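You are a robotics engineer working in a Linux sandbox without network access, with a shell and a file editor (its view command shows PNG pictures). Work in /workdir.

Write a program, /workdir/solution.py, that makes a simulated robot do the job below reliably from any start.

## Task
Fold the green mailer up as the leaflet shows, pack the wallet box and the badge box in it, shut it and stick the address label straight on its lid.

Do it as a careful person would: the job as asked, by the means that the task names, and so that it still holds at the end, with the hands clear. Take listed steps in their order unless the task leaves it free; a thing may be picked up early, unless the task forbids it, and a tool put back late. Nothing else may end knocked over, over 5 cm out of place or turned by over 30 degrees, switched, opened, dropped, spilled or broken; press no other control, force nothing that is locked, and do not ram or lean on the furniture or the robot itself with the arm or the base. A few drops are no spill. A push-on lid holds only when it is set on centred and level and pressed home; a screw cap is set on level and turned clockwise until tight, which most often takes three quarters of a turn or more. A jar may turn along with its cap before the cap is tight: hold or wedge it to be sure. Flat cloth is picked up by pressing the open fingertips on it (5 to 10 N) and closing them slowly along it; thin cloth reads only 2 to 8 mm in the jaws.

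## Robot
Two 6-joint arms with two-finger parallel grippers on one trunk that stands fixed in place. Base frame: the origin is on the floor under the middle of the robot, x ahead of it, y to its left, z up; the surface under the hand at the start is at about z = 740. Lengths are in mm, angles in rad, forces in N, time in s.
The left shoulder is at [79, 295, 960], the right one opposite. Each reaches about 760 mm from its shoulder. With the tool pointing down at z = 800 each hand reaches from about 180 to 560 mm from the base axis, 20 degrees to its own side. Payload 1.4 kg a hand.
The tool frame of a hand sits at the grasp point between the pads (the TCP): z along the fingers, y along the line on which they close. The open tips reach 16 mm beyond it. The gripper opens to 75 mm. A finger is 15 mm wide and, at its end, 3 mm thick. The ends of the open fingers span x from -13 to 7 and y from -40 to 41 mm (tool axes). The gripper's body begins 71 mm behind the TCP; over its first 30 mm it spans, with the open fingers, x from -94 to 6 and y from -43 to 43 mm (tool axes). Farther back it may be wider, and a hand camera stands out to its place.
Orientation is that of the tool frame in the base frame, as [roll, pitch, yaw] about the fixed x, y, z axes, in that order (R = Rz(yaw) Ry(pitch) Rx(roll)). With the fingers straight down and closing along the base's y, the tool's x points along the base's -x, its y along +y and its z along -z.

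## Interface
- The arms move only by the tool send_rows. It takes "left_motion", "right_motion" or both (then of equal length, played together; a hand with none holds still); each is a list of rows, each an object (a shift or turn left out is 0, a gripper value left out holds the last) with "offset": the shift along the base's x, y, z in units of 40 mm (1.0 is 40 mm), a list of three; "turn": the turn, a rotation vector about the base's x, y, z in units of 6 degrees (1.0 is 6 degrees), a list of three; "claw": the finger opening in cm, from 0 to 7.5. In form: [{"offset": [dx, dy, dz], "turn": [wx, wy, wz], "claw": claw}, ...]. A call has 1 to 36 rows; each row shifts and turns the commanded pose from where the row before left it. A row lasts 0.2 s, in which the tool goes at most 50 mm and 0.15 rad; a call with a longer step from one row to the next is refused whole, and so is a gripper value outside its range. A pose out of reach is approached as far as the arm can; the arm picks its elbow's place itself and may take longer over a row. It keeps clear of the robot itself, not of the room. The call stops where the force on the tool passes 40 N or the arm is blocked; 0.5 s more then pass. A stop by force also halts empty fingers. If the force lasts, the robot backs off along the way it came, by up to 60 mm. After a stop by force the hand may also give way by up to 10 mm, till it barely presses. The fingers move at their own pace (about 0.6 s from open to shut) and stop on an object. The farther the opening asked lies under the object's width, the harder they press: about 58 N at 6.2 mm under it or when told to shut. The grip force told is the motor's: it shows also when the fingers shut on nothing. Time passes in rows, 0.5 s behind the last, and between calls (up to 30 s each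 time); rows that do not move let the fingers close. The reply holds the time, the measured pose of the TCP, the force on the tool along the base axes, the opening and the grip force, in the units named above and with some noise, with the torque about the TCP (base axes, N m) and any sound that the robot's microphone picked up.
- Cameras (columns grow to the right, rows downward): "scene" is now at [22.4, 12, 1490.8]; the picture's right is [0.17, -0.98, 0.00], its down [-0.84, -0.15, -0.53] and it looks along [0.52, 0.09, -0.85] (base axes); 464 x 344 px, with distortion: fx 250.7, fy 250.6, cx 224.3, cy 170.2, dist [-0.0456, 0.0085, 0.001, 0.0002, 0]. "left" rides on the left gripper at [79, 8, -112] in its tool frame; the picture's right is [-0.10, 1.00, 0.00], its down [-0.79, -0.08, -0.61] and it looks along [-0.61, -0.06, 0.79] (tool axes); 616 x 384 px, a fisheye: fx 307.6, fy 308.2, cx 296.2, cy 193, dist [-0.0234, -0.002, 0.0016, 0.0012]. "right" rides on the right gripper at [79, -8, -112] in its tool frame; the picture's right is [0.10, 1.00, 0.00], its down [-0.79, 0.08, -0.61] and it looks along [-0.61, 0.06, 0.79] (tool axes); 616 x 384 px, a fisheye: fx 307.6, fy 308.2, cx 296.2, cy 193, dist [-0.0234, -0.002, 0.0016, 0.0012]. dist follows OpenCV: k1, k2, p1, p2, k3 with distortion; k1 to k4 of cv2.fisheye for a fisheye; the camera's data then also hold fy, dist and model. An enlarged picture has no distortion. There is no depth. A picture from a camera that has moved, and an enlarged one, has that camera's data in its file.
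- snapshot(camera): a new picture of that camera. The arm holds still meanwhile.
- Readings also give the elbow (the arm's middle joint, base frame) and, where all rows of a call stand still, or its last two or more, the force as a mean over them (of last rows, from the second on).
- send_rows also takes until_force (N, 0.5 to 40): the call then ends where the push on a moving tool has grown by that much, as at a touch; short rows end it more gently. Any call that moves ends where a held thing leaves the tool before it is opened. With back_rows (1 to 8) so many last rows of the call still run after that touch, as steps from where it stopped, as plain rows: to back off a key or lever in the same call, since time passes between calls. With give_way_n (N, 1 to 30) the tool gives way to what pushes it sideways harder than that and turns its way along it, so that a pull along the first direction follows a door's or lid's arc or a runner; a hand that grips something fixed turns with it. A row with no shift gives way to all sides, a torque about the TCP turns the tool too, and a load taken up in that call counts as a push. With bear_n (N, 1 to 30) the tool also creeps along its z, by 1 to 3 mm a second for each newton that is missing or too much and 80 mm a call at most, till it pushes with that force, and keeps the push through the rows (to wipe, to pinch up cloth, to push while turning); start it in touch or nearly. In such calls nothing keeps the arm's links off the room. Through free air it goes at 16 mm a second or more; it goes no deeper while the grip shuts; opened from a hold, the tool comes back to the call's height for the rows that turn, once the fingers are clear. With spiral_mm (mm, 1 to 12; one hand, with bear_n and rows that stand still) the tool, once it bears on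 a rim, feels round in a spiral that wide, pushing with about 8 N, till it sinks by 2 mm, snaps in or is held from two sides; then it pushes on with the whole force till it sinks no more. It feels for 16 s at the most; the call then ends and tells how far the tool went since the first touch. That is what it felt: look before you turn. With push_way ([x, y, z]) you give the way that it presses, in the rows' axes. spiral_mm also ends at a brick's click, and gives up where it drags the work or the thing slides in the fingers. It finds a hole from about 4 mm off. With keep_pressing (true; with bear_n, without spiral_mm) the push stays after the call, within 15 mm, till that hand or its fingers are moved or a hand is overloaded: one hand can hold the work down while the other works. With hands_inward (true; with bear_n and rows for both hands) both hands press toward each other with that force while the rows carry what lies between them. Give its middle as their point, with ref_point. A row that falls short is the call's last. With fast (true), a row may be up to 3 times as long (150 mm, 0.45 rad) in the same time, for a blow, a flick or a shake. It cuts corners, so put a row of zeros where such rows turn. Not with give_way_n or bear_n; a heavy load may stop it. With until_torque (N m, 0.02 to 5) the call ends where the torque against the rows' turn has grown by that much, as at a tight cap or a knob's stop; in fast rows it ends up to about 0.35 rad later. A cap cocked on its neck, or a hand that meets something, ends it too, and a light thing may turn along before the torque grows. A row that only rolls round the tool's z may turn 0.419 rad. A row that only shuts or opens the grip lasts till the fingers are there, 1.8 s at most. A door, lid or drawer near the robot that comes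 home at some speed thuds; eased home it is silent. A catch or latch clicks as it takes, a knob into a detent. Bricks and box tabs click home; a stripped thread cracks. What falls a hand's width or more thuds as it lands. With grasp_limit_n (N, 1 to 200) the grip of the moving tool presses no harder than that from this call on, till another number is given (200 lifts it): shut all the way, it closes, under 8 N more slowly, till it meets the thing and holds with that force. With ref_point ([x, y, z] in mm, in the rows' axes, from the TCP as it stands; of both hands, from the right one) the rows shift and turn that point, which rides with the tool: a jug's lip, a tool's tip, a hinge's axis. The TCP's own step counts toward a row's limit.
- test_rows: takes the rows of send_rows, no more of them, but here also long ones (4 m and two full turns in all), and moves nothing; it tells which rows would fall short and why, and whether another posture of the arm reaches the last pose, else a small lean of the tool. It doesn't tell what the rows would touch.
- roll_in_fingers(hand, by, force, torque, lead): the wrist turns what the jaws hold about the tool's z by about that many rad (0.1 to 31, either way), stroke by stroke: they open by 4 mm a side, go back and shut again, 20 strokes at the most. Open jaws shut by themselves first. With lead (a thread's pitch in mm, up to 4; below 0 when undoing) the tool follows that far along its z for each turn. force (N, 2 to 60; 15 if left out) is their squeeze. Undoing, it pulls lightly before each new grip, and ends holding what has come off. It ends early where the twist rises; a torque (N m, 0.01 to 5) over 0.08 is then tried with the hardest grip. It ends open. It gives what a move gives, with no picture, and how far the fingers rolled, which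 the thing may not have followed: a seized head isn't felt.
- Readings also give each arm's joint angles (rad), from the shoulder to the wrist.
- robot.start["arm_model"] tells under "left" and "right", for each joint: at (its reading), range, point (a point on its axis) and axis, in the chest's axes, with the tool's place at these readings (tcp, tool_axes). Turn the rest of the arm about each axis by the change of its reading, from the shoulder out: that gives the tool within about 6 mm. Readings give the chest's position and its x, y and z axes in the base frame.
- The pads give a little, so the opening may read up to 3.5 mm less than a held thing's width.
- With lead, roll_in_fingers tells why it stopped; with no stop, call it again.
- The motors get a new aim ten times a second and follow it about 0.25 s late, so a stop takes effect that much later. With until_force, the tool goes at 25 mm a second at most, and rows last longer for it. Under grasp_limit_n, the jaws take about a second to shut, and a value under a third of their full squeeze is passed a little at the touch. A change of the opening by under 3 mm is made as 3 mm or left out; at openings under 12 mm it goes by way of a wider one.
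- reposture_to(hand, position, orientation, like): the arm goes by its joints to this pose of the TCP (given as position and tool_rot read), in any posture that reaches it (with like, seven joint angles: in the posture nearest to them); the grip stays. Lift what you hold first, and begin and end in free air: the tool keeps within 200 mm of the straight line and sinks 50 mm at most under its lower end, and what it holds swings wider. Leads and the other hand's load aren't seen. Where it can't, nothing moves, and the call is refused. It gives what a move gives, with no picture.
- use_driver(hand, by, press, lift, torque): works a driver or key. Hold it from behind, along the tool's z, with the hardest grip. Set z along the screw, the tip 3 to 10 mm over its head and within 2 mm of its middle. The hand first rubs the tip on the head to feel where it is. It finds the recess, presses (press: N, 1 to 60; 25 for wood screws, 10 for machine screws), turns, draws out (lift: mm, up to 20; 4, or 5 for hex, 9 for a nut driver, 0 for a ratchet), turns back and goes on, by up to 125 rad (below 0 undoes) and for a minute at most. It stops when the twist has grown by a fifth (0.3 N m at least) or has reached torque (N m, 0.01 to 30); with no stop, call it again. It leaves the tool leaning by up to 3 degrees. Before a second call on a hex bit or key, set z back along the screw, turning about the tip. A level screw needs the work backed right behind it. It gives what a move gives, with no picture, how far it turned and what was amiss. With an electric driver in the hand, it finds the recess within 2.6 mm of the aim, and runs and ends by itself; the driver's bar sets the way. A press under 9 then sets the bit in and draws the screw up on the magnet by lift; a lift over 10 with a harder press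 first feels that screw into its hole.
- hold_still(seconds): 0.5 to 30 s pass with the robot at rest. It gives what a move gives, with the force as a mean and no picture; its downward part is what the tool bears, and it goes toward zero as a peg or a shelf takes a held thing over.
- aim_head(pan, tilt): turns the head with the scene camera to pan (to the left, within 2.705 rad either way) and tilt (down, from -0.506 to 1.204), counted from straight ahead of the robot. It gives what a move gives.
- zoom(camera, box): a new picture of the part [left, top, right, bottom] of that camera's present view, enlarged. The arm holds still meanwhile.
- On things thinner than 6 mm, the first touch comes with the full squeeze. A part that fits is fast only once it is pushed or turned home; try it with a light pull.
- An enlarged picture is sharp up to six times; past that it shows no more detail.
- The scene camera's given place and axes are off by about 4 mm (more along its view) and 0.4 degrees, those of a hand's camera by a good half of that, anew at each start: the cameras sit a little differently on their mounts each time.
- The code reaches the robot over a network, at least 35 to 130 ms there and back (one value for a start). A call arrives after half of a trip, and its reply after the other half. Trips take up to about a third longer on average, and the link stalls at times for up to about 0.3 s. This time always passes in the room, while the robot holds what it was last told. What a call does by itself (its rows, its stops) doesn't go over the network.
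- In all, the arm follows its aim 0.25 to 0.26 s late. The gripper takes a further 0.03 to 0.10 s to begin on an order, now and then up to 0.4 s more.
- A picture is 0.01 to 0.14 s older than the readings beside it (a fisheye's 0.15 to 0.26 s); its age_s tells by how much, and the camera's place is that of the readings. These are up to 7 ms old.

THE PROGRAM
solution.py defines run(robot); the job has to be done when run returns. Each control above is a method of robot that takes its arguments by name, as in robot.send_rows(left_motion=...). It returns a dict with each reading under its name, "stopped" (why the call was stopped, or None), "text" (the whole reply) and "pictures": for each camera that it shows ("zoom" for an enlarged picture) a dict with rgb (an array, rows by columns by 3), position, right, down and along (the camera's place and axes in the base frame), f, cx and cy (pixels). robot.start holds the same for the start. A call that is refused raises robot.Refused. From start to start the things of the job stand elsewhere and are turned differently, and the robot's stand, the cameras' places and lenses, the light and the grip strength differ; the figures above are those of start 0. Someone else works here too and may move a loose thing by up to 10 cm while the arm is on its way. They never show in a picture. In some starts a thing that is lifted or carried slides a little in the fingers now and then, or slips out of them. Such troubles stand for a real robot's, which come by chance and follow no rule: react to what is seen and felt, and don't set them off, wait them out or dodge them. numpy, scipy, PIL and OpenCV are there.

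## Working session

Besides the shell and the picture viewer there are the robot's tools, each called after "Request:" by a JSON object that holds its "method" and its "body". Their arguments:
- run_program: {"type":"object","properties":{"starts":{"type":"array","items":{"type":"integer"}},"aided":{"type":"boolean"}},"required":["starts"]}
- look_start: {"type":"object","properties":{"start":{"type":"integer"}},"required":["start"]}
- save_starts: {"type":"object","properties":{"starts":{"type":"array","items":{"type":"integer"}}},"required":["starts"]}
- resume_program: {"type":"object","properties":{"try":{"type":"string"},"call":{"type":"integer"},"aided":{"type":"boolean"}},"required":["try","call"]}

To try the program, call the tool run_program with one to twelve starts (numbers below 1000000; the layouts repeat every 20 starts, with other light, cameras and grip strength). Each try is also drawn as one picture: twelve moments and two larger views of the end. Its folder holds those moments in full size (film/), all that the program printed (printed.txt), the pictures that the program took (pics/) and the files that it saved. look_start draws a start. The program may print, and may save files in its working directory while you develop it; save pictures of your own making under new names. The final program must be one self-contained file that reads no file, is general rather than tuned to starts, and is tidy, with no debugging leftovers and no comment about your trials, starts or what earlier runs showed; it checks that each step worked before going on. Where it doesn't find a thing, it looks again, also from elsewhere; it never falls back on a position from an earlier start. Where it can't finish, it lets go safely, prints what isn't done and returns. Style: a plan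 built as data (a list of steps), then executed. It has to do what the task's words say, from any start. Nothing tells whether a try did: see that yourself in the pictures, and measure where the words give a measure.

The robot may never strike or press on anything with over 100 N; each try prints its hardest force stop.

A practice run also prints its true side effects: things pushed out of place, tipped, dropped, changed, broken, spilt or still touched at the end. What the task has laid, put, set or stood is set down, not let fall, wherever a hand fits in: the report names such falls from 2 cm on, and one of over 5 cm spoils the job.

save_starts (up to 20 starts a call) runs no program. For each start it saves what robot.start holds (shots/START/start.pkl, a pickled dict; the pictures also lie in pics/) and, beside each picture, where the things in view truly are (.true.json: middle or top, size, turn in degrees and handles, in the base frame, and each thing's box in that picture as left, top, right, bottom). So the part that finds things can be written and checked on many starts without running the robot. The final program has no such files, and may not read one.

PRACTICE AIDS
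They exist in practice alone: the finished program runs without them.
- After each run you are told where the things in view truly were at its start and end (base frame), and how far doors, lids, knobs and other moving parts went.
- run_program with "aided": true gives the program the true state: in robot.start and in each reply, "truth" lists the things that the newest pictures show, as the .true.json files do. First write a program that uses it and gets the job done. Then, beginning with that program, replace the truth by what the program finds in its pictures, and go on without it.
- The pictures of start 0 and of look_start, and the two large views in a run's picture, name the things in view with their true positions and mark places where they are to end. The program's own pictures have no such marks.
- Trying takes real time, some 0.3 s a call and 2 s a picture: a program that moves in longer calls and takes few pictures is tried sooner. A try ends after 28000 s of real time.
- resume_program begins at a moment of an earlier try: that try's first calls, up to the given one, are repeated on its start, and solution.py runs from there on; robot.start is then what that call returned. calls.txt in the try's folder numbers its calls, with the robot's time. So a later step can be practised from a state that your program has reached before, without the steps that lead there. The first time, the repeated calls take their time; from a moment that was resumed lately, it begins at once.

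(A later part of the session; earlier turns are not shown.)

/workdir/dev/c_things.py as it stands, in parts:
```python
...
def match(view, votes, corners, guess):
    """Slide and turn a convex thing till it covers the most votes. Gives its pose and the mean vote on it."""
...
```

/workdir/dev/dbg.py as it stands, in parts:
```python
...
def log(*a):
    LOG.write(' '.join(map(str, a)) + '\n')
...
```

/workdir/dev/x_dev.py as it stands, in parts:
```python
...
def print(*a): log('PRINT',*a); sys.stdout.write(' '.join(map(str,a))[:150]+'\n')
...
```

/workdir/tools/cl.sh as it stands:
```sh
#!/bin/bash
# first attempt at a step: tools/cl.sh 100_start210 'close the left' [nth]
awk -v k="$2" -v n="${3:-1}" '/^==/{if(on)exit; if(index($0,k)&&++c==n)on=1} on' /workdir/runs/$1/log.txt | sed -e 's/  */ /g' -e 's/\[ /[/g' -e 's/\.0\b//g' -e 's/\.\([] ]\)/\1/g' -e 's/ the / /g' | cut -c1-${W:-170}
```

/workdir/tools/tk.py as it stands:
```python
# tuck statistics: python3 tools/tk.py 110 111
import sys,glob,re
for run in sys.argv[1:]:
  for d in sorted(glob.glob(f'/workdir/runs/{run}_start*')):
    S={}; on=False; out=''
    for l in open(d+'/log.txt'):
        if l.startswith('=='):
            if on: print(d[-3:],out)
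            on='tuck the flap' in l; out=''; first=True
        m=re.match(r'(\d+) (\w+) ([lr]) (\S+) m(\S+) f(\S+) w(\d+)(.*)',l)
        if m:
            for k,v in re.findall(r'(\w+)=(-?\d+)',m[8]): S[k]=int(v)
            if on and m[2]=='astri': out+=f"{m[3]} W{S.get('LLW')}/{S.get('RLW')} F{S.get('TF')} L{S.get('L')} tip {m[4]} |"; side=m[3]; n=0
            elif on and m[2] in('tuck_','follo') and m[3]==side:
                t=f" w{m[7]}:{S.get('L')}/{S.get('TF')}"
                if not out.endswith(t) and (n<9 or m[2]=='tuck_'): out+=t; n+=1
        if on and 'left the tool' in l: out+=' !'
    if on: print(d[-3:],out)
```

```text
truly, at the start (base frame, mm): green mailer middle [450.0, 162.0, 741.0], turned -56.0 degrees; wallet box middle [477.0, 414.0, 749.0], turned 73.0 degrees; green mailer inside top [453.0, 164.0, 743.0], turned -56.0 degrees; badge box middle [601.0, 297.0, 751.0], turned 120.0 degrees; address label middle [551.0, -137.0, 815.0], turned -67.0 degrees; green mailer left inner wall middle [350.0, 310.0, 741.0], turned to 0.0 degrees (shut 90.0, open 0.0); green mailer left wall top middle [368.0, 283.0, 741.0], turned to 0.0 degrees (shut 90.0, open 0.0); green mailer left outer wall middle [387.0, 256.0, 741.0], turned to 0.0 degrees (shut 90.0, open 0.0); green mailer left front ear middle [326.0, 203.0, 741.0], turned to -0.0 degrees (shut 90.0, open 0.0); green mailer left back ear middle [458.0, 292.0, 741.0], turned to 0.0 degrees (shut 90.0, open 0.0); green mailer front wall middle [383.0, 117.0, 742.0], turned to -0.0 degrees (shut 90.0, open 0.0); green mailer right front ear middle [441.0, 33.0, 742.0], turned to -0.0 degrees (shut 90.0, open 0.0); green mailer left lid wing middle [531.0, 330.0, 741.0], turned to 0.0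 degrees (shut 90.0, open 0.0); green mailer back wall middle [517.0, 208.0, 741.0], turned to -0.0 degrees (shut 90.0, open 0.0); green mailer lid middle [583.0, 252.0, 741.0], turned to -0.0 degrees (shut 90.0, open 0.0); green mailer right outer wall middle [513.0, 69.0, 741.0], turned to -0.0 degrees (shut 90.0, open 0.0)
truly, at the end (base frame, mm): address label middle [381.0, 53.0, 800.0], turned -106.0 degrees; hanger bar middle [475.0, -646.0, 746.0], turned 180.0 degrees; green mailer left wall top middle [405.0, 149.0, 800.0], turned to 94.1 degrees (shut 90.0, open 0.0); green mailer left outer wall middle [406.0, 152.0, 771.0], turned to 89.6 degrees (shut 90.0, open 0.0); green mailer left inner wall middle [404.0, 145.0, 771.0], turned to 85.2 degrees (shut 90.0, open 0.0); green mailer left lid wing middle [404.0, 140.0, 777.0], turned to 91.8 degrees (shut 90.0, open 0.0); green mailer front wall middle [337.0, 82.0, 771.0], turned to 89.3 degrees (shut 90.0, open 0.0); green mailer tuck flap middle [340.0, 82.0, 770.0], turned to 88.1 degrees (shut 90.0, open 0.0); green mailer lid middle [388.0, 71.0, 798.0], turned to 91.5 degrees (shut 90.0, open 0.0)
truly, parts that move: green mailer left inner wall turns from 90 (shut) to 0 (open) degrees: 0 at the start, -0.7 to 102.8 on the way, 85.2 at the end; green mailer left wall top turns from 90 (shut) to 0 (open) degrees: 0 at the start, -0.4 to 97.6 on the way, 94.1 at the end; green mailer left outer wall turns from 90 (shut) to 0 (open) degrees: 0 at the start, -0.2 to 93.6 on the way, 89.6 at the end; green mailer left front ear turns from 90 (shut) to 0 (open) degrees: -0 at the start, -17.1 to 127.1 on the way, 89.4 at the end; green mailer left back ear turns from 90 (shut) to 0 (open) degrees: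 0 at the start, -0.1 to 123.8 on the way, 89.5 at the end; green mailer front wall turns from 90 (shut) to 0 (open) degrees: -0 at the start, -0 to 141.2 on the way, 89.3 at the end; green mailer right front ear turns from 90 (shut) to 0 (open) degrees: -0 at the start, -19.7 to 146.3 on the way, 89.4 at the end; green mailer left lid wing turns from 90 (shut) to 0 (open) degrees: 0 at the start, -24.6 to 159.3 on the way, 91.8 at the end
Trying to smooth the label down: a move was cut short, with the right hand out of reach, approached as far as the arm can: row 9 (row 9: the arm would
DONE

start 609: the program ran to its end; ended at 948 s after 300 calls; force stops 0; side effects: none; picture: runs/112_start609/film.png
truly, at the start (base frame, mm): green mailer middle [286.0, 32.0, 742.0], turned -118.0 degrees; wallet box middle [440.0, 195.0, 751.0], turned -117.0 degrees; green mailer inside top [290.0, 31.0, 743.0], turned -118.0 degrees; badge box middle [556.0, 253.0, 748.0], turned -90.0 degrees; address label middle [446.0, -307.0, 815.0], turned -52.0 degrees; green mailer right back ear middle [308.0, -95.0, 741.0], turned to 0.0 degrees (shut 90.0, open 0.0); green mailer right lid wing middle [384.0, -126.0, 742.0], turned to 0.0 degrees (shut 90.0, open 0.0); green mailer right outer wall middle [233.0, -67.0, 742.0], turned to -0.0 degrees (shut 90.0, open 0.0); green mailer right wall top middle [217.0, -96.0, 742.0], turned to -0.0 degrees (shut 90.0, open 0.0); green mailer right inner wall middle [202.0, -124.0, 742.0], turned to -0.0 degrees (shut 90.0, open 0.0); green mailer back wall middle [358.0, -6.0, 741.0], turned to 0.0 degrees (shut 90.0, open 0.0); green mailer left inner wall middle [371.0, 189.0, 742.0], turned to -0.0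 degrees (shut 90.0, open 0.0); green mailer left wall top middle [356.0, 161.0, 742.0], turned to -0.0 degrees (shut 90.0, open 0.0); green mailer lid middle [428.0, -44.0, 742.0], turned to -0.0 degrees (shut 90.0, open 0.0); green mailer left outer wall middle [340.0, 132.0, 742.0], turned to 0.0 degrees (shut 90.0, open 0.0); green mailer left front ear middle [265.0, 160.0, 742.0], turned to -0.0 degrees (shut 90.0, open 0.0)
truly, at the end (base frame, mm): green mailer middle [434.0, 13.0, 742.0], turned -98.0 degrees; wallet box middle [407.0, 436.0, 749.0], turned 169.0 degrees; green mailer inside top [438.0, 12.0, 743.0], turned -98.0 degrees; badge box middle [322.0, 342.0, 748.0], turned -101.0 degrees; address label middle [446.0, -307.0, 815.0], turned -52.0 degrees; label feeder middle [478.0, -282.0, 777.0], turned -52.0 degrees; hanger bar middle [375.0, -746.0, 746.0], turned 180.0 degrees; green mailer left inner wall middle [458.0, 189.0, 742.0], turned to 0.4 degrees (shut 90.0, open 0.0); green mailer right inner wall middle [409.0, -163.0, 742.0], turned to 0.3 degrees (shut 90.0, open 0.0); green mailer left front ear middle [391.0, 122.0, 769.0], turned to -5.8 degrees (shut 90.0, open 0.0); green mailer left wall top middle [454.0, 157.0, 741.0], turned to 0.2 degrees (shut 90.0, open 0.0); green mailer right wall top middle [414.0, -132.0, 742.0], turned to -0.3 degrees (shut 90.0, open 0.0); green mailer left outer wall middle [449.0, 125.0, 742.0], turned to -0.2 degrees (shut 90.0, open 0.0); green mailer right front ear middle [365.0, -81.0, 769.0], turned to 0.1 degrees (shut 90.0, open 0.0)
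truly, parts that move: green mailer right back ear turns from 90 (shut) to 0 (open) degrees: 0 at the start, -5.1 to 0.7 on the way, -1.2 at the end; green mailer right lid wing turns from 90 (shut) to 0 (open) degrees: 0 at the start, -10.6 to 0.4 on the way, 0.2 at the end; green mailer right outer wall turns from 90 (shut) to 0 (open) degrees: -0 at the start, -0.1 to 1.7 on the way, 0.5 at the end; green mailer right wall top turns from 90 (shut) to 0 (open) degrees: -0 at the start, -0.3 to 0.9 on the way, -0.3 at the end; green mailer right inner wall turns from 90 (shut) to 0 (open) degrees: -0 at the start, -0 to 1.1 on the way, 0.3 at the end; green mailer back wall turns from 90 (shut) to 0 (open) degrees: 0 at the start, -0.1 to 80.5 on the way, 74.4 at the end; green mailer left inner wall turns from 90 (shut) to 0 (open) degrees: -0 at the start, -0 to 2.7 on the way, 0.4 at the end; green mailer left wall top turns from 90 (shut) to 0 (open) degrees: -0 at the start, -0.5 to 1.8 on the way, 0.2 at the end
STOPPED 4 tries to stand the front wall up have failed

start 610: the program ran to its end; ended at 1993 s after 609 calls; force stops 0; side effects: none; picture: runs/112_start610/film.png
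truly, at the start (base frame, mm): green mailer middle [395.0, 98.0, 741.0], turned -80.0 degrees; wallet box middle [462.0, 361.0, 749.0], turned -114.0 degrees; green mailer inside top [399.0, 99.0, 743.0], turned -80.0 degrees; badge box middle [577.0, 192.0, 751.0], turned 124.0 degrees; address label middle [536.0, -343.0, 815.0], turned -79.0 degrees; green mailer left inner wall middle [364.0, 274.0, 741.0], turned to -0.0 degrees (shut 90.0, open 0.0); green mailer left wall top middle [370.0, 242.0, 741.0], turned to -0.0 degrees (shut 90.0, open 0.0); green mailer left outer wall middle [375.0, 210.0, 741.0], turned to 0.0 degrees (shut 90.0, open 0.0); green mailer right front ear middle [334.0, -16.0, 742.0], turned to -0.0 degrees (shut 90.0, open 0.0); green mailer left front ear middle [299.0, 186.0, 741.0], turned to -0.0 degrees (shut 90.0, open 0.0); green mailer left back ear middle [455.0, 213.0, 741.0], turned to 0.0 degrees (shut 90.0, open 0.0); green mailer right wall top middle [420.0, -45.0, 742.0], turned to -0.0 degrees (shut 90.0, open 0.0); green mailer front wall middle [315.0, 84.0, 742.0], turned to -0.0 degrees (shut 90.0, open 0.0); green mailer right outer wall middle [414.0, -13.0, 742.0], turned to -0.0 degrees (shut 90.0, open 0.0); green mailer right inner wall middle [425.0, -77.0, 742.0], turned to -0.0 degrees (shut 90.0, open 0.0); green mailer left lid wing middle [537.0, 218.0, 741.0], turned to 0.0 degrees (shut 90.0, open 0.0)
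truly, at the end (base frame, mm): green mailer middle [393.0, 9.0, 741.0], turned -93.0 degrees; wallet box middle [404.0, 9.0, 752.0], turned 88.0 degrees; badge box middle [406.0, 7.0, 769.0], turned 86.0 degrees; address label middle [536.0, -343.0, 815.0], turned -79.0 degrees; label feeder middle [575.0, -335.0, 777.0], turned -79.0 degrees; green mailer left lid wing middle [398.0, 79.0, 825.0], turned to 93.8 degrees (shut 90.0, open 0.0); green mailer left wall top middle [396.0, 89.0, 800.0], turned to 94.1 degrees (shut 90.0, open 0.0); green mailer left outer wall middle [397.0, 92.0, 771.0], turned to 89.5 degrees (shut 90.0, open 0.0); hanger bar middle [475.0, -746.0, 746.0], turned 180.0 degrees; green mailer left inner wall middle [396.0, 85.0, 771.0], turned to 85.2 degrees (shut 90.0, open 0.0); green mailer right wall top middle [389.0, -72.0, 800.0], turned to 94.3 degrees (shut 90.0, open 0.0); green mailer right lid wing middle [391.0, -62.0, 825.0], turned to 94.7 degrees (shut 90.0, open 0.0); green mailer right front ear middle [360.0, -70.0, 770.0], turned to 89.4 degrees (shut 90.0, open 0.0)
truly, parts that move: green mailer left inner wall turns from 90 (shut) to 0 (open) degrees: -0 at the start, -0 to 99.4 on the way, 85.2 at the end; green mailer left wall top turns from 90 (shut) to 0 (open) degrees: -0 at the start, -3.6 to 98.1 on the way, 94.1 at the end; green mailer left outer wall turns from 90 (shut) to 0 (open) degrees: 0 at the start, -0.9 to 90.4 on the way, 89.5 at the end; green mailer right front ear turns from 90 (shut) to 0 (open) degrees: -0 at the start, -14 to 141.2 on the way, 89.4 at the end; green mailer left front ear turns from 90 (shut) to 0 (open) degrees: -0 at the start, -29.6 to 128 on the way, 89.4 at the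 end; green mailer left back ear turns from 90 (shut) to 0 (open) degrees: 0 at the start, -3.2 to 128.3 on the way, 89.4 at the end; green mailer right wall top turns from 90 (shut) to 0 (open) degrees: -0 at the start, -0.5 to 98.4 on the way, 94.3 at the end; green mailer front wall turns from 90 (shut) to 0 (open) degrees: -0 at the start, -0 to 141.7 on the way, 89.7 at the end
Trying to tuck the flap in: the lid doesn't come down.
Trying to tuck the flap in: the lid doesn't come down.
Trying to tuck the flap in: the lid doesn't come down.
Trying to tuck the flap in: the lid doesn't come down.
STOPPED 4 tries to tuck the flap in have failed

start 611: the program ran to its end; ended at 2001 s after 579 calls; force stops 0; side effects: none; picture: runs/112_start611/film.png
truly, at the start (base frame, mm): green mailer middle [314.0, 54.0, 741.0], turned -83.0 degrees; wallet box middle [419.0, 272.0, 749.0], turned 104.0 degrees; green mailer inside top [318.0, 55.0, 743.0], turned -83.0 degrees; badge box middle [516.0, 305.0, 748.0], turned -37.0 degrees; address label middle [551.0, -385.0, 815.0], turned -122.0 degrees; green mailer right wall top middle [332.0, -91.0, 741.0], turned to -0.0 degrees (shut 90.0, open 0.0); green mailer right outer wall middle [328.0, -58.0, 741.0], turned to -0.0 degrees (shut 90.0, open 0.0); green mailer right inner wall middle [336.0, -122.0, 741.0], turned to -0.0 degrees (shut 90.0, open 0.0); green mailer right front ear middle [248.0, -57.0, 741.0], turned to -0.0 degrees (shut 90.0, open 0.0); green mailer right back ear middle [406.0, -38.0, 741.0], turned to 0.0 degrees (shut 90.0, open 0.0); green mailer front wall middle [234.0, 44.0, 741.0], turned to 0.0 degrees (shut 90.0, open 0.0); green mailer back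 wall middle [395.0, 64.0, 741.0], turned to -0.0 degrees (shut 90.0, open 0.0); green mailer right lid wing middle [485.0, -19.0, 741.0], turned to 0.0 degrees (shut 90.0, open 0.0); green mailer lid middle [474.0, 74.0, 741.0], turned to -0.0 degrees (shut 90.0, open 0.0); green mailer left front ear middle [223.0, 146.0, 741.0], turned to -0.0 degrees (shut 90.0, open 0.0); green mailer left outer wall middle [300.0, 166.0, 741.0], turned to -0.0 degrees (shut 90.0, open 0.0)
truly, at the end (base frame, mm): green mailer middle [464.0, -13.0, 741.0], turned -107.0 degrees; address label middle [452.0, -31.0, 800.0], turned -100.0 degrees; label feeder middle [585.0, -406.0, 777.0], turned -122.0 degrees; green mailer right wall top middle [441.0, -90.0, 800.0], turned to 94.7 degrees (shut 90.0, open 0.0)
truly, parts that move: green mailer right wall top turns from 90 (shut) to 0 (open) degrees: -0 at the start, -0.3 to 98.5 on the way, 94.7 at the end; green mailer right outer wall turns from 90 (shut) to 0 (open) degrees: -0 at the start, -2.8 to 90.4 on the way, 89.6 at the end; green mailer right inner wall turns from 90 (shut) to 0 (open) degrees: -0 at the start, -0 to 99.6 on the way, 84.6 at the end; green mailer right front ear turns from 90 (shut) to 0 (open) degrees: -0 at the start, -30.1 to 141.7 on the way, 89.4 at the end; green mailer right back ear turns from 90 (shut) to 0 (open) degrees: 0 at the start, -0.6 to 150.5 on the way, 89.5 at the end; green mailer front wall turns from 90 (shut) to 0 (open) degrees: 0 at the start, 0 to 139.1 on the way, 89.3 at the end; green mailer back wall turns from 90 (shut) to 0 (open) degrees: -0 at the start, -0 to 92.7 on the way, 91.2 at the end; green mailer right lid wing turns from 90 (shut) to 0 (open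) degrees: 0 at the start, -1.5 to 157.3 on the way, 94 at the end
DONE

start 612: the program ran to its end; ended at 1856 s after 484 calls; force stops 0; side effects: none; picture: runs/112_start612/film.png
truly, at the start (base frame, mm): green mailer middle [448.0, 3.0, 741.0], turned -117.0 degrees; wallet box middle [444.0, 290.0, 749.0], turned -51.0 degrees; green mailer inside top [451.0, 1.0, 743.0], turned -117.0 degrees; badge box middle [615.0, 301.0, 748.0], turned -106.0 degrees; address label middle [628.0, -310.0, 815.0], turned -73.0 degrees; green mailer left front ear middle [422.0, 130.0, 741.0], turned to -0.0 degrees (shut 90.0, open 0.0); green mailer right front ear middle [331.0, -53.0, 741.0], turned to -0.0 degrees (shut 90.0, open 0.0); green mailer front wall middle [376.0, 39.0, 741.0], turned to 0.0 degrees (shut 90.0, open 0.0); green mailer right wall top middle [383.0, -128.0, 741.0], turned to -0.0 degrees (shut 90.0, open 0.0); green mailer right inner wall middle [368.0, -156.0, 741.0], turned to -0.0 degrees (shut 90.0, open 0.0); green mailer right outer wall middle [397.0, -98.0, 741.0], turned to -0.0 degrees (shut 90.0, open 0.0); green mailer left wall top middle [513.0, 133.0, 741.0], turned to -0.0 degrees (shut 90.0, open 0.0); green mailer left outer wall middle [498.0, 104.0, 741.0], turned to -0.0 degrees (shut 90.0, open 0.0); green mailer left inner wall middle [527.0, 162.0, 741.0], turned to -0.0 degrees (shut 90.0, open 0.0); green mailer right back ear middle [473.0, -124.0, 741.0], turned to 0.0 degrees (shut 90.0, open 0.0); green mailer left back ear middle [565.0, 59.0, 741.0], turned to 0.0 degrees (shut 90.0, open 0.0)
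truly, at the end (base frame, mm): green mailer middle [441.0, -18.0, 741.0], turned -90.0 degrees; wallet box middle [371.0, 421.0, 749.0], turned -51.0 degrees; green mailer inside top [445.0, -18.0, 743.0], turned -90.0 degrees; badge box middle [521.0, 446.0, 748.0], turned -106.0 degrees; address label middle [628.0, -310.0, 815.0], turned -73.0 degrees; green mailer right inner wall middle [441.0, -196.0, 743.0], turned to 0.3 degrees (shut 90.0, open 0.0); green mailer right wall top middle [441.0, -164.0, 742.0], turned to 0.1 degrees (shut 90.0, open 0.0); green mailer right front ear middle [406.0, -109.0, 771.0], turned to 60.9 degrees (shut 90.0, open 0.0); green mailer left wall top middle [440.0, 105.0, 790.0], turned to 30.5 degrees (shut 90.0, open 0.0); green mailer right outer wall middle [441.0, -131.0, 742.0], turned to 0.7 degrees (shut 90.0, open 0.0); green mailer right lid wing middle [512.0, -111.0, 849.0], turned to 0.0 degrees (shut 90.0, open 0.0); green mailer left inner wall middle [440.0, 79.0, 804.0], turned to 76.8 degrees (shut 90.0, open 0.0)
truly, parts that move: green mailer left front ear turns from 90 (shut) to 0 (open) degrees: -0 at the start, -29.5 to 127.2 on the way, 81.5 at the end; green mailer right front ear turns from 90 (shut) to 0 (open) degrees: -0 at the start, -16.6 to 128.8 on the way, 60.9 at the end; green mailer front wall turns from 90 (shut) to 0 (open) degrees: 0 at the start, 0 to 142.2 on the way, 84.6 at the end; green mailer right wall top turns from 90 (shut) to 0 (open) degrees: -0 at the start, -0.5 to 0.6 on the way, 0.1 at the end; green mailer right inner wall turns from 90 (shut) to 0 (open) degrees: -0 at the start, -0 to 0.8 on the way, 0.3 at the end; green mailer right outer wall turns from 90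 (shut) to 0 (open) degrees: -0 at the start, -0.1 to 3.6 on the way, 0.7 at the end; green mailer left wall top turns from 90 (shut) to 0 (open) degrees: -0 at the start, -3.4 to 57.6 on the way, 30.5 at the end; green mailer left outer wall turns from 90 (shut) to 0 (open) degrees: -0 at the start, -0.6 to 90.5 on the way, 49.9 at the end
STOPPED 4 tries to close the left side have failed

start 615: the program ran to its end; ended at 2272 s after 688 calls; force stops 0; side effects: none; picture: runs/112_start615/film.png
truly, at the start (base frame, mm): green mailer middle [342.0, -30.0, 741.0], turned -109.0 degrees; wallet box middle [243.0, 250.0, 749.0], turned -151.0 degrees; green mailer inside top [346.0, -32.0, 743.0], turned -109.0 degrees; badge box middle [469.0, 300.0, 748.0], turned 67.0 degrees; address label middle [389.0, -404.0, 815.0], turned -69.0 degrees; green mailer right outer wall middle [306.0, -137.0, 741.0], turned to -0.0 degrees (shut 90.0, open 0.0); green mailer right wall top middle [296.0, -169.0, 741.0], turned to -0.0 degrees (shut 90.0, open 0.0); green mailer left front ear middle [300.0, 92.0, 741.0], turned to -0.0 degrees (shut 90.0, open 0.0); green mailer right inner wall middle [285.0, -199.0, 741.0], turned to -0.0 degrees (shut 90.0, open 0.0); green mailer left wall top middle [389.0, 108.0, 741.0], turned to -0.0 degrees (shut 90.0, open 0.0); green mailer right back ear middle [385.0, -153.0, 741.0], turned to 0.0 degrees (shut 90.0, open 0.0); green mailer right front ear middle [234.0, -102.0, 741.0], turned to -0.0 degrees (shut 90.0, open 0.0); green mailer left outer wall middle [378.0, 77.0, 741.0], turned to -0.0 degrees (shut 90.0, open 0.0); green mailer left inner wall middle [399.0, 138.0, 741.0],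 turned to -0.0 degrees (shut 90.0, open 0.0); green mailer front wall middle [266.0, -5.0, 741.0], turned to 0.0 degrees (shut 90.0, open 0.0); green mailer back wall middle [419.0, -56.0, 741.0], turned to -0.0 degrees (shut 90.0, open 0.0)
truly, at the end (base frame, mm): green mailer middle [394.0, 75.0, 741.0], turned -108.0 degrees; wallet box middle [407.0, 77.0, 752.0], turned 71.0 degrees; badge box middle [408.0, 69.0, 769.0], turned -107.0 degrees; address label middle [389.0, -404.0, 815.0], turned -69.0 degrees; label feeder middle [427.0, -390.0, 777.0], turned -69.0 degrees; green mailer left lid wing middle [417.0, 142.0, 823.0], turned to 94.9 degrees (shut 90.0, open 0.0); green mailer left front ear middle [391.0, 160.0, 770.0], turned to 89.4 degrees (shut 90.0, open 0.0); green mailer left wall top middle [419.0, 151.0, 800.0], turned to 93.5 degrees (shut 90.0, open 0.0); green mailer left outer wall middle [420.0, 155.0, 771.0], turned to 89.5 degrees (shut 90.0, open 0.0); green mailer tuck flap middle [357.0, 87.0, 863.0], turned to 73.9 degrees (shut 90.0, open 0.0); green mailer left inner wall middle [418.0, 148.0, 771.0], turned to 85.8 degrees (shut 90.0, open 0.0); green mailer front wall middle [345.0, 91.0, 771.0], turned to 89.4 degrees (shut 90.0, open 0.0); green mailer lid middle [411.0, 70.0, 837.0], turned to 41.6 degrees (shut 90.0, open 0.0); hanger bar middle [375.0, -796.0, 746.0], turned 180.0 degrees
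truly, parts that move: green mailer right outer wall turns from 90 (shut) to 0 (open) degrees: -0 at the start, -2.6 to 90 on the way, 89.5 at the end; green mailer right wall top turns from 90 (shut) to 0 (open) degrees: -0 at the start, -0.8 to 98.2 on the way, 94.3 at the end; green mailer left front ear turns from 90 (shut) to 0 (open) degrees: -0 at the start, -14.5 to 130 on the way, 89.4 at the end; green mailer right inner wall turns from 90 (shut) to 0 (open) degrees: -0 at the start, -0 to 100.1 on the way, 84.9 at the end; green mailer left wall top turns from 90 (shut) to 0 (open) degrees: -0 at the start, -0.4 to 97.6 on the way, 93.5 at the end; green mailer right back ear turns from 90 (shut) to 0 (open) degrees: 0 at the start, -2.1 to 146.9 on the way, 89.4 at the end; green mailer right front ear turns from 90 (shut) to 0 (open) degrees: -0 at the start, -30.6 to 147 on the way, 89.4 at the end; green mailer left outer wall turns from 90 (shut) to 0 (open) degrees: -0 at the start, -1.8 to 92.1 on the way, 89.5 at the end
Trying to pack the wallet box: a move was stopped in row 5 (left hand): the held thing left the tool; the commanded pose is now the measured one.
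Trying to tuck the flap in: the lid doesn't come down.
Trying to tuck the flap in: the lid doesn't come down.
Trying to tuck the flap in: the lid doesn't come down.
Trying to tuck the flap in: the lid doesn't come down.
STOPPED 4 tries to tuck the flap in have failed
```

```bash
cd /workdir; python3 tools/tk.py 112 2>&1 | cut -c1-200
```

```text
602 r W94/97 F71 L45 tip 5,-36,115 | w75:45/71 w66:48/71 w58:36/91 w55:30/99 w53:25/104 w52:23/106 w52:28/107 w53:30/104 w54:30/104
602 r W94/97 F71 L45 tip 3,-28,119 | w75:46/71 w67:48/72 w58:51/77 w50:51/85 w38:50/97 w30:51/109 w30:57/108 w30:56/109 w30:55/110 w75:91/88
603 r W92/95 F30 L59 tip 1,-35,111 | w75:65/31 w66:66/32 w57:66/32 w48:67/32 w40:68/32 w31:64/32 w31:63/32 w31:71/32 w31:68/32 w74:87/21
603 r W92/95 F33 L57 tip 1,-36,116 | w75:66/33 w66:66/33 w57:66/33 w48:67/33 w39:66/33 w30:63/33 w30:62/33 w30:70/33 w30:67/33 w75:87/23
603 l W91/95 F33 L57 tip -5,-31,121 | w75:66/33 w66:65/33 w57:68/33 w48:70/33 w39:69/33 w30:66/33 w30:65/33 w30:74/32 w30:67/32 w75:87/26
603 l W91/95 F29 L59 tip 0,-34,116 | w74:66/29 w66:67/29 w56:67/29 w48:69/29 w39:69/29 w30:66/29 w30:74/29 w30:68/29 w30:72/29 w75:87/26
604 l W94/97 F73 L44 tip -1,-37,117 | w75:44/73 w66:47/73 w58:38/90 w57:34/94 w55:31/98 w53:26/105 w52:30/108 w53:33/105 w53:33/104
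604 l W94/97 F73 L42 tip -1,-31,118 | w75:42/73 w66:42/76 w58:31/96 w52:21/110 w50:19/113 w50:19/114 w50:27/114 w51:28/112 w51:34/112
604 l W94/97 F73 L43 tip -2,-35,118 | w75:43/73 w66:46/73 w60:40/85 w57:34/94 w55:31/98 w53:26/103 w53:25/104 w52:30/108 w53:32/105
604 l W94/97 F73 L41 tip -3,-31,118 | w75:41/73 w66:42/77 w58:31/97 w52:23/109 w51:21/112 w49:20/115 w49:27/115 w50:28/113 w50:34/113
605 r W93/93 F69 L49 tip 5,-40,115 | w75:50/69 w66:47/78 w58:35/96 ! w48:54/79 w37:59/81 w29:59/88 w29:67/89 w29:61/92 w29:57/97
605 r W93/93 F74 L49 tip 2,-35,114 | w75:50/74 w66:50/74 w58:53/75 w49:54/79 w38:57/87 w30:58/97 w30:61/99 w30:60/108 w30:59/114 w75:91/88
606 l W91/94 F76 L46 tip -5,-31,113 | w75:46/76 ! w65:42/87 ! w56:50/85 w48:53/86 w39:55/92 w28:56/112 w28:64/110 w28:64/111 w28:61/115 w75:91/88
607 r W94/94 F77 L46 tip 5,-32,115 | w75:46/77 w66:46/77 w57:48/81 w48:48/88 w38:50/96 w30:49/108 w30:56/109 w30:56/110 w30:55/111 w75:91/88
608 l W91/93 F73 L45 tip -3,-34,113 | w75:45/73 w66:47/74 w57:50/76 w48:51/83 w39:52/89 w29:53/106 w29:53/105 w29:59/105 w29:58/111 w74:91/88
610 r W93/94 F76 L44 tip 1,-30,119 | w75:44/76 w66:42/80 w58:31/99 w51:23/112 w48:19/118 w47:18/120 w47:24/120 w48:26/119 w48:26/118
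610 r W93/94 F76 L41 tip 4,-30,117 | w75:41/76 w66:41/80 w58:31/99 w49:20/115 w48:18/119 w46:24/122 w47:25/121 w47:25/120 w47:31/120
610 r W93/94 F76 L40 tip 1,-25,123 | w75:41/76 w66:39/82 w58:30/99 w50:19/115 w48:17/118 w48:24/119 w48:25/117 w49:25/117 w49:31/117
610 r W93/94 F76 L40 tip 4,-24,121 | w75:40/76 ! w66:35/81 ! w57:24/99 w53:17/107 w51:16/110 w51:22/110 w52:24/109 w52:30/109 w52:34/110
611 r W95/94 F78 L44 tip 2,-32,115 | w75:45/78 w66:47/79 w57:49/82 w48:49/90 w38:50/101 w30:51/113 w30:50/113 w30:58/113 w30:58/115 w75:91/88
615 r W94/94 F65 L46 tip 2,-34,112 | w75:49/66 ! w65:39/86 w57:28/102 w53:23/110 w51:21/112 w50:20/115 w49:25/118 w50:27/116 w50:33/116
615 r W94/94 F72 L44 tip 4,-31,113 | w75:48/72 w67:43/85 w57:32/105 w50:24/115 w47:19/122 w46:19/123 w45:25/125 w46:26/124 w46:32/123
615 r W94/94 F73 L43 tip 4,-30,115 | w75:45/73 ! w66:39/87 w58:30/103 w51:22/113 w49:19/118 w47:17/120 w47:24/121 w48:25/119 w48:26/119
615 r W94/94 F71 L39 tip 4,-27,118 | w74:42/71 ! w66:36/85 w58:26/100 w53:21/108 w52:19/111 w50:18/113 w50:24/113 w51:26/112 w51:32/112
```

```bash
cd /workdir; tools/cl.sh 112_start604 'tuck the flap' 1 | cut -c1-150
```

```text
== 555 tuck flap in t2117 cpu372
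 need lower lid 0.9
557 bear r 85,-4,57 m-2,4,4 f-1,1,-15 w50 
559 astri l -1,-37,117 m-3,-1,-1 f1,0,-1 w75 L=44 LWT=94
560 tuck_ l -1,-37,109 m-2,-2,-4 f1,0,0 w75 
561 tuck_ l -3,-36,108 m0,0,-2 f-1,-1,1 w66 L=47
562 tuck_ l -1,-22,118 m-2,-9,-9 f3,0,-4 w58 L=38 M=[394,58,742]-75 ROW=90 TF=90
563 tuck_ l -1,-17,120 m-2,-9,-9 f3,0,-5 w57 L=34 TF=94
564 tuck_ l -1,-12,123 m-2,-13,-11 f3,0,-5 w55 L=31 TF=98
565 tuck_ l -1,-4,127 m-3,-19,-14 f3,0,-4 w53 L=26 TF=105
566 tuck_ l 0,-4,126 m-3,-18,-13 f3,0,-4 w53 
567 follo l 0,-9,121 m-3,-21,-18 f-1,-2,0 w52 L=30 M=[394,58,741]-75 TF=108
568 follo l 0,-14,118 m-3,-16,-14 f-3,-5,-2 w53 L=33 TF=105
569 follo l 0,-15,117 m-3,-15,-14 f-3,-6,-2 w53 TF=104
570 follo l 0,-15,117 m-3,-15,-14 f-3,-5,-2 w53 
571 follo l 0,-22,109 m-3,-12,-14 f6,0,-11 w54 L=40 TF=103
572 follo l 0,-22,109 m-3,-13,-14 f6,0,-10 w54 L=41 TF=102
573 follo l 0,-22,109 m-3,-12,-14 f5,0,-11 w54 
574 follo l 0,-22,108 m-3,-12,-14 f5,0,-10 w54 L=42
575 follo l 1,-29,101 m-4,-8,-14 f6,1,-11 w54 L=48 TF=101
576 follo l 1,-29,101 m-4,-8,-14 f6,2,-11 w54 
577 follo l 1,-29,100 m-4,-8,-14 f6,2,-11 w55 TF=100
578 follo l 1,-29,100 m-4,-8,-14 f6,2,-11 w55 
579 follo l 0,-31,94 m-3,-9,-16 f6,3,-12 w55 L=53
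580 follo l 0,-31,93 m-3,-9,-15 f5,3,-11 w55 L=54 TF=99
581 follo l 0,-33,92 m-4,-7,-14 f5,2,-11 w56 L=56 TF=98
582 follo l 0,-33,92 m-3,-7,-14 f5,2,-11 w56 
PRINT Trying to tuck flap in: lid doesn't come down.
583 clear l -33,-51,118 m-2,1,-3 f-1,-1,1 w75 L=42 TF=73
586 clear r 97,-1,102 m0,-1,-2 f0,0,0 w72 BW=90 M=[389,57,741]-76 RIW=85 ROW=89
SEEN L=60(42) F=58(74) [384 60] -76 [389, 57, 741] -76 fit 18
LID L=45 F=74 [384 60] -76 [389, 57, 741] -76 fit 15,19,24
```

```bash
cd /workdir; grep -nE '^==|^SEEN|^LID|PRINT' runs/112_start603/log.txt | tail -32 | cut -c1-140; tools/cl.sh 112_start603 'fold the flap' 1 | cut -c1-130;  tools/cl.sh 112_start603 'bend the lid' 1 | cut -c1-130
```

```text
334:SEEN RFE=89 RBE=89 ROW=89 RWT=89(95) RIW=89(84) [424. -65.] -93 [427.0, -64.0, 742.0] -93.0 fit 7,7
335:== 417 pack the wallet box t0 cpu226
337:PRINT Trying to pack the wallet box: the wallet box isn't where it was.
339:SEEN  [424. -66.] -93 [427.0, -64.0, 742.0] -93.0 fit 6
342:== 425 pack the wallet box t0 cpu228
350:SEEN  [422. -67.] -94 [425.0, -66.0, 742.0] -94.0 fit 7
352:== 436 pack the badge box t0 cpu230
364:SEEN  [422. -67.] -94 [425.0, -66.0, 742.0] -94.0 fit 9
366:== 451 fold the flap t0 cpu232
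386:SEEN F=123(33) [408. -75.] -96 [411.0, -73.0, 742.0] -96.0 fit 10,10
387:== 474 fold the left wing t0 cpu236
390:SEEN  [443.  50.] -77 [446.0, 52.0, 741.0] -77.0 fit 11
405:SEEN LW=93 [444.  50.] -77 [446.0, 52.0, 741.0] -77.0 fit 14,14
406:== 496 fold the right wing t0 cpu245
409:SEEN F=126(28) [337. -69.] -109 [340.0, -68.0, 741.0] -109.0 fit 10
424:SEEN F=126(28) RW=94 [337. -70.] -111 [339.0, -68.0, 741.0] -111.0 fit 12,12
425:== 520 bend the lid down t0 cpu254
435:SEEN L=63(53) F=126(27) RW=90(95) [334. -69.] -111 [339.0, -68.0, 741.0] -111.0 fit 25,48
436:LID F=74(27) [334. -69.] -111 [339.0, -68.0, 741.0] -111.0 fit 44,43,25
437:== 537 tuck the flap in t1956 cpu267
462:SEEN L=80(54) F=95(33) [338. -73.] -109 [342.0, -71.0, 741.0] -109.0 fit 20,20
463:LID L=48(54) F=58(33) [338. -73.] -109 [342.0, -71.0, 741.0] -109.0 fit 39,27,38
464:== 570 tuck the flap in t2046 cpu281
486:SEEN L=53 F=58(33) [ 379. -106.] -81 [383.0, -104.0, 741.0] -81.0 fit 97,97,19,18
487:LID L=43(51) F=58(33) [ 379. -106.] -81 [383.0, -104.0, 741.0] -81.0 fit 29,21,21
488:== 602 tuck the flap in t2146 cpu310
508:SEEN L=60(54) F=95(30) [ 378. -106.] -81 [383.0, -104.0, 741.0] -81.0 fit 24,39
509:LID F=74(30) [ 378. -106.] -81 [383.0, -104.0, 741.0] -81.0 fit 36,27,21
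510:== 630 tuck the flap in t2230 cpu323
532:SEEN F=74(30) [ 378. -106.] -80 [383.0, -104.0, 741.0] -81.0 fit 24,23
533:LID F=74(30) [ 378. -106.] -80 [383.0, -104.0, 741.0] -81.0 fit 35,27,21
534:PRINT STOPPED 4 tries to tuck the flap in have failed
== 451 fold flap t0 cpu232
 need fold flap 1.5
 need hold lid 0.66
453 pinch l -60,53,120 m1,0,2 f1,1,-6 w2 RLW=-1
455 follo r 14,73,193 m1,-1,5 f1,0,1 w10 
456 follo r 14,49,191 m1,0,8 f2,-3,0 w10 L=1 LLW=1 M=[422,-64,742]-96 TF=12
457 follo r 14,47,190 m1,-7,5 f1,-3,-1 w13 M=[422,-64,742]-97 TF=13
458 follo r 14,52,187 m1,-13,0 f1,-3,-2 w28 BW=90 LLW=2 M=[420,-64,742]-98 TF=15
459 follo r 15,50,187 m0,-12,1 f1,-4,-2 w28 TF=16
460 follo r 14,50,187 m1,-12,1 f2,-4,-2 w28 
461 follo r 14,49,187 m1,-11,1 f2,-5,-2 w28 
462 follo r 14,48,186 m1,-10,1 f2,-5,-3 w28 TF=18
463 follo r 14,47,185 m1,-8,3 f2,-5,-3 w28 M=[420,-64,741]-98 TF=21
464 follo r 15,50,177 m0,-10,-2 f-1,-2,-7 w42 M=[419,-63,742]-98 RWT=94 TF=37
465 follo r 14,48,175 m1,-9,0 f-1,-2,-7 w42 TF=42
466 follo r 13,56,164 m2,-16,-4 f-1,0,-8 w45 TF=67
467 follo r 13,70,159 m2,-30,-13 f-2,1,-8 w45 L=0 M=[420,-64,742]-98 TF=32
468 fold_ r 12,70,158 m3,-30,-14 f0,-1,-3 w41 M=[420,-64,742]-97
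470 fold_ r 21,41,200 m-6,-17,5 f1,-2,3 w72 FW=89 L=-1 LLW=1 M=[407,-71,742]-98 TF=42
472 fold_ l -120,54,192 m0,-1,2 f-1,0,1 w36 M=[411,-73,742]-96 TF=32
SEEN F=123(33) [408 -75] -96 [411, -73, 742] -96 fit 10,10
== 520 bend lid down t0 cpu254
 need lower lid 0.9
522 bear l -85,-4,58 m2,4,3 f1,1,-15 w49 TF=28
523 trave r 1,37,185 m2,-9,-3 f0,-1,0 w75 BW=91 L=12 LOW=90 TF=39
524 settl r -1,30,185 m4,-3,-3 f1,-1,0 w75 L=13 TF=40
525 settl r 2,28,184 m1,-1,-1 f1,-1,0 w75 TF=44
526 astri r -1,24,137 m5,-3,-4 f1,0,0 w75 L=40 TF=33
527 bend_ r 14,-61,71 m-10,9,11 f0,0,-1 w75 L=86 RFE=89 RWT=94 TF=24
529 bend_ r 8,-35,164 m-5,4,5 f1,0,1 w75 BW=91 L=53 RLW=95 TF=27
531 clear l -99,-4,99 m-2,1,0 f-1,0,1 w50 BW=90 LIW=85 LOW=89
SEEN L=63(53) F=126(27) RW=90(95) [334 -69] -111 [339, -68, 741] -111 fit 25,48
LID F=74(27) [334 -69] -111 [339, -68, 741] -111 fit 44,43,25
```

```bash
cd /workdir; cat > tools/ft.py <<'E'
# tab fold statistics: python3 tools/ft.py 'fold the flap' TF 111 112
import sys,glob,re
what,key=sys.argv[1:3]
for run in sys.argv[3:]:
  for d in sorted(glob.glob(f'/workdir/runs/{run}_start*')):
    S={}; on=False; seq=[]
    def flush():
        out=[];
        for i,(w,t,n) in enumerate(seq):
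            if i+1==len(seq) or seq[i+1][0]!=w: out.append(t+(f'x{n}' if n>1 else ''))
        print(d[-3:],' '.join(out),'->',S.get(key))
    for l in open(d+'/log.txt'):
        if l.startswith('=='):
            if on: flush()
            on=what in l; seq=[]
        m=re.match(r'(\d+) (\w+) ([lr]) (\S+) m(\S+) f(\S+) w(\d+)(.*)',l)
        if m:
            for k,v in re.findall(r'(\w+)=(-?\d+)',m[8]): S[k]=int(v)
            if on and m[2]=='follo':
                w=int(m[7]); n=seq[-1][2]+1 if seq and abs(seq[-1][0]-w)<2 else 1
                if n>1: w=seq[-1][0]
                seq.append((w,f"w{w}:{S.get(key)}({m[5].split(',',1)[1]})",n))
E
python3 tools/ft.py 'fold the flap' TF 110 111 112 | cut -c1-170
```

```text
400 w10:37(-3,-3)x2 w13:37(3,12) w28:38(-4,4) w42:56(-5,0)x7 w44:137(-2,8)x2 -> 83
403 w10:11(-1,4)x2 w13:14(-5,1)x3 w28:30(-3,-1)x3 w42:74(1,6) w45:124(0,5)x2 -> 75
404 w10:17(0,4)x2 w13:23(-4,3) w28:36(-5,-1)x2 w42:63(-3,-1)x2 w45:134(1,14)x2 -> 80
407 w10:11(-1,5)x2 w13:13(-7,4) w28:23(-8,1)x4 w42:48(-6,-2) w45:124(4,12)x2 -> 75
408 w10:12(-1,9)x2 w13:14(-7,7) w28:26(-7,3)x5 w42:78(1,9) w46:121(3,7)x2 -> 73
409 w10:13(1,7)x2 w14:15(-5,4) w28:24(-6,1)x7 w41:82(1,8) w44:132(3,9)x2 -> 80
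412 w10:13(0,8)x2 w13:14(-6,6) w28:29(-5,2)x6 w42:79(2,9) w45:125(0,5)x2 -> 77
415 w10:12(-3,5)x2 w13:15(-6,3)x3 w28:30(-6,0)x2 w41:63(-1,0) w44:120(0,4)x2 -> 74
417 w10:12(0,7)x2 w13:14(-7,5) w28:20(-9,3)x7 w42:86(1,13)x2 w45:125(2,7)x2 -> 77
419 w10:20(-1,6)x2 w13:29(-4,6) w28:42(-6,2) w41:59(-6,-2)x4 w47:105(-5,2) w44:127(-8,-4) -> 74
500 w10:11(3,3)x2 w13:12(-5,0) w28:32(-2,1)x6 w42:82(5,9) w46:126(6,8)x2 -> 77
501 w9:11(1,7)x2 w13:13(-6,4) w28:21(-7,1)x6 w42:57(-3,1) w45:132(4,14)x2 -> 79
502 w10:13(-2,1)x2 w13:21(-3,0)x3 w28:45(1,0) w42:77(5,3) w45:114(1,-2)x2 -> 69
504 w10:12(0,9)x2 w13:13(-7,6) w28:27(-5,2)x6 w42:75(1,7) w45:129(2,10)x2 -> 79
505 w10:23(4,8)x2 w13:25(-4,6) w28:30(-7,0)x4 w42:64(-4,2)x2 w45:123(-2,6)x2 -> 72
506 w10:12(0,6)x2 w13:14(-7,4) w28:24(-8,1)x5 w42:81(1,10) w45:124(3,7)x2 -> 75
510 w10:13(1,8)x2 w13:14(-6,5) w28:23(-8,1)x6 w42:76(0,7) w46:129(8,15)x2 -> 78
511 w10:22(5,9)x2 w13:24(-3,6) w28:31(-5,1)x6 w42:62(-1,-1) w46:122(2,7)x2 -> 74
513 w10:16(0,8)x2 w13:23(-4,6) w28:31(-6,-1)x3 w42:58(-5,-2)x2 w45:130(6,27)x2 -> 77
514 w10:12(1,5)x2 w14:13(-7,3) w28:22(-7,1)x6 w41:78(3,8) w46:126(10,14)x2 -> 76
516 w10:24(4,5)x2 w13:26(-3,3) w28:34(-5,-1)x5 w42:71(-1,1) w46:126(7,10)x2 -> 77
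518 w9:21(4,8)x2 w14:25(-3,6) w27:31(-4,0)x5 w42:67(-2,2)x2 w46:129(8,15)x2 -> 79
602 w11:12(-4,3)x2 w14:19(-5,1)x3 w27:49(2,3) w42:84(5,8) w45:118(2,2)x2 -> 71
603 w10:12(0,8)x2 w13:13(-7,5) w28:21(-8,3)x6 w42:42(-9,0)x2 w45:32(-30,-13)x2 -> 32
604 w10:21(3,2)x2 w13:25(-3,1) w28:36(-3,-3)x4 w42:86(6,10) w45:121(3,2)x2 -> 73
605 w10:21(1,8)x2 w14:25(-5,6) w28:36(-5,2)x5 w42:90(5,13)x2 w46:122(3,7)x2 -> 74
606 w10:12(0,7)x2 w13:13(-7,4) w28:24(-8,1)x5 w41:72(1,6) w46:125(4,9)x2 -> 76
607 w9:12(1,6)x2 w14:14(-6,3) w27:24(-5,0)x6 w42:86(3,11) w45:129(8,14)x2 -> 77
608 w10:12(-2,8)x2 w13:14(-8,6) w28:26(-8,1)x5 w42:81(2,11) w44:123(5,9)x2 -> 73
610 w10:12(-1,6)x2 w13:14(-7,4)x2 w28:33(-5,3)x5 w42:89(1,13) w45:126(5,11)x2 -> 76
611 w10:12(1,10)x2 w13:14(-6,7) w28:19(-9,2)x7 w42:67(-5,6)x3 w44:130(6,15)x2 -> 78
615 w10:22(0,7)x2 w13:27(-4,7) w28:38(-6,1) w42:78(-2,6)x4 w44:121(-7,-7)x4 -> 72
```

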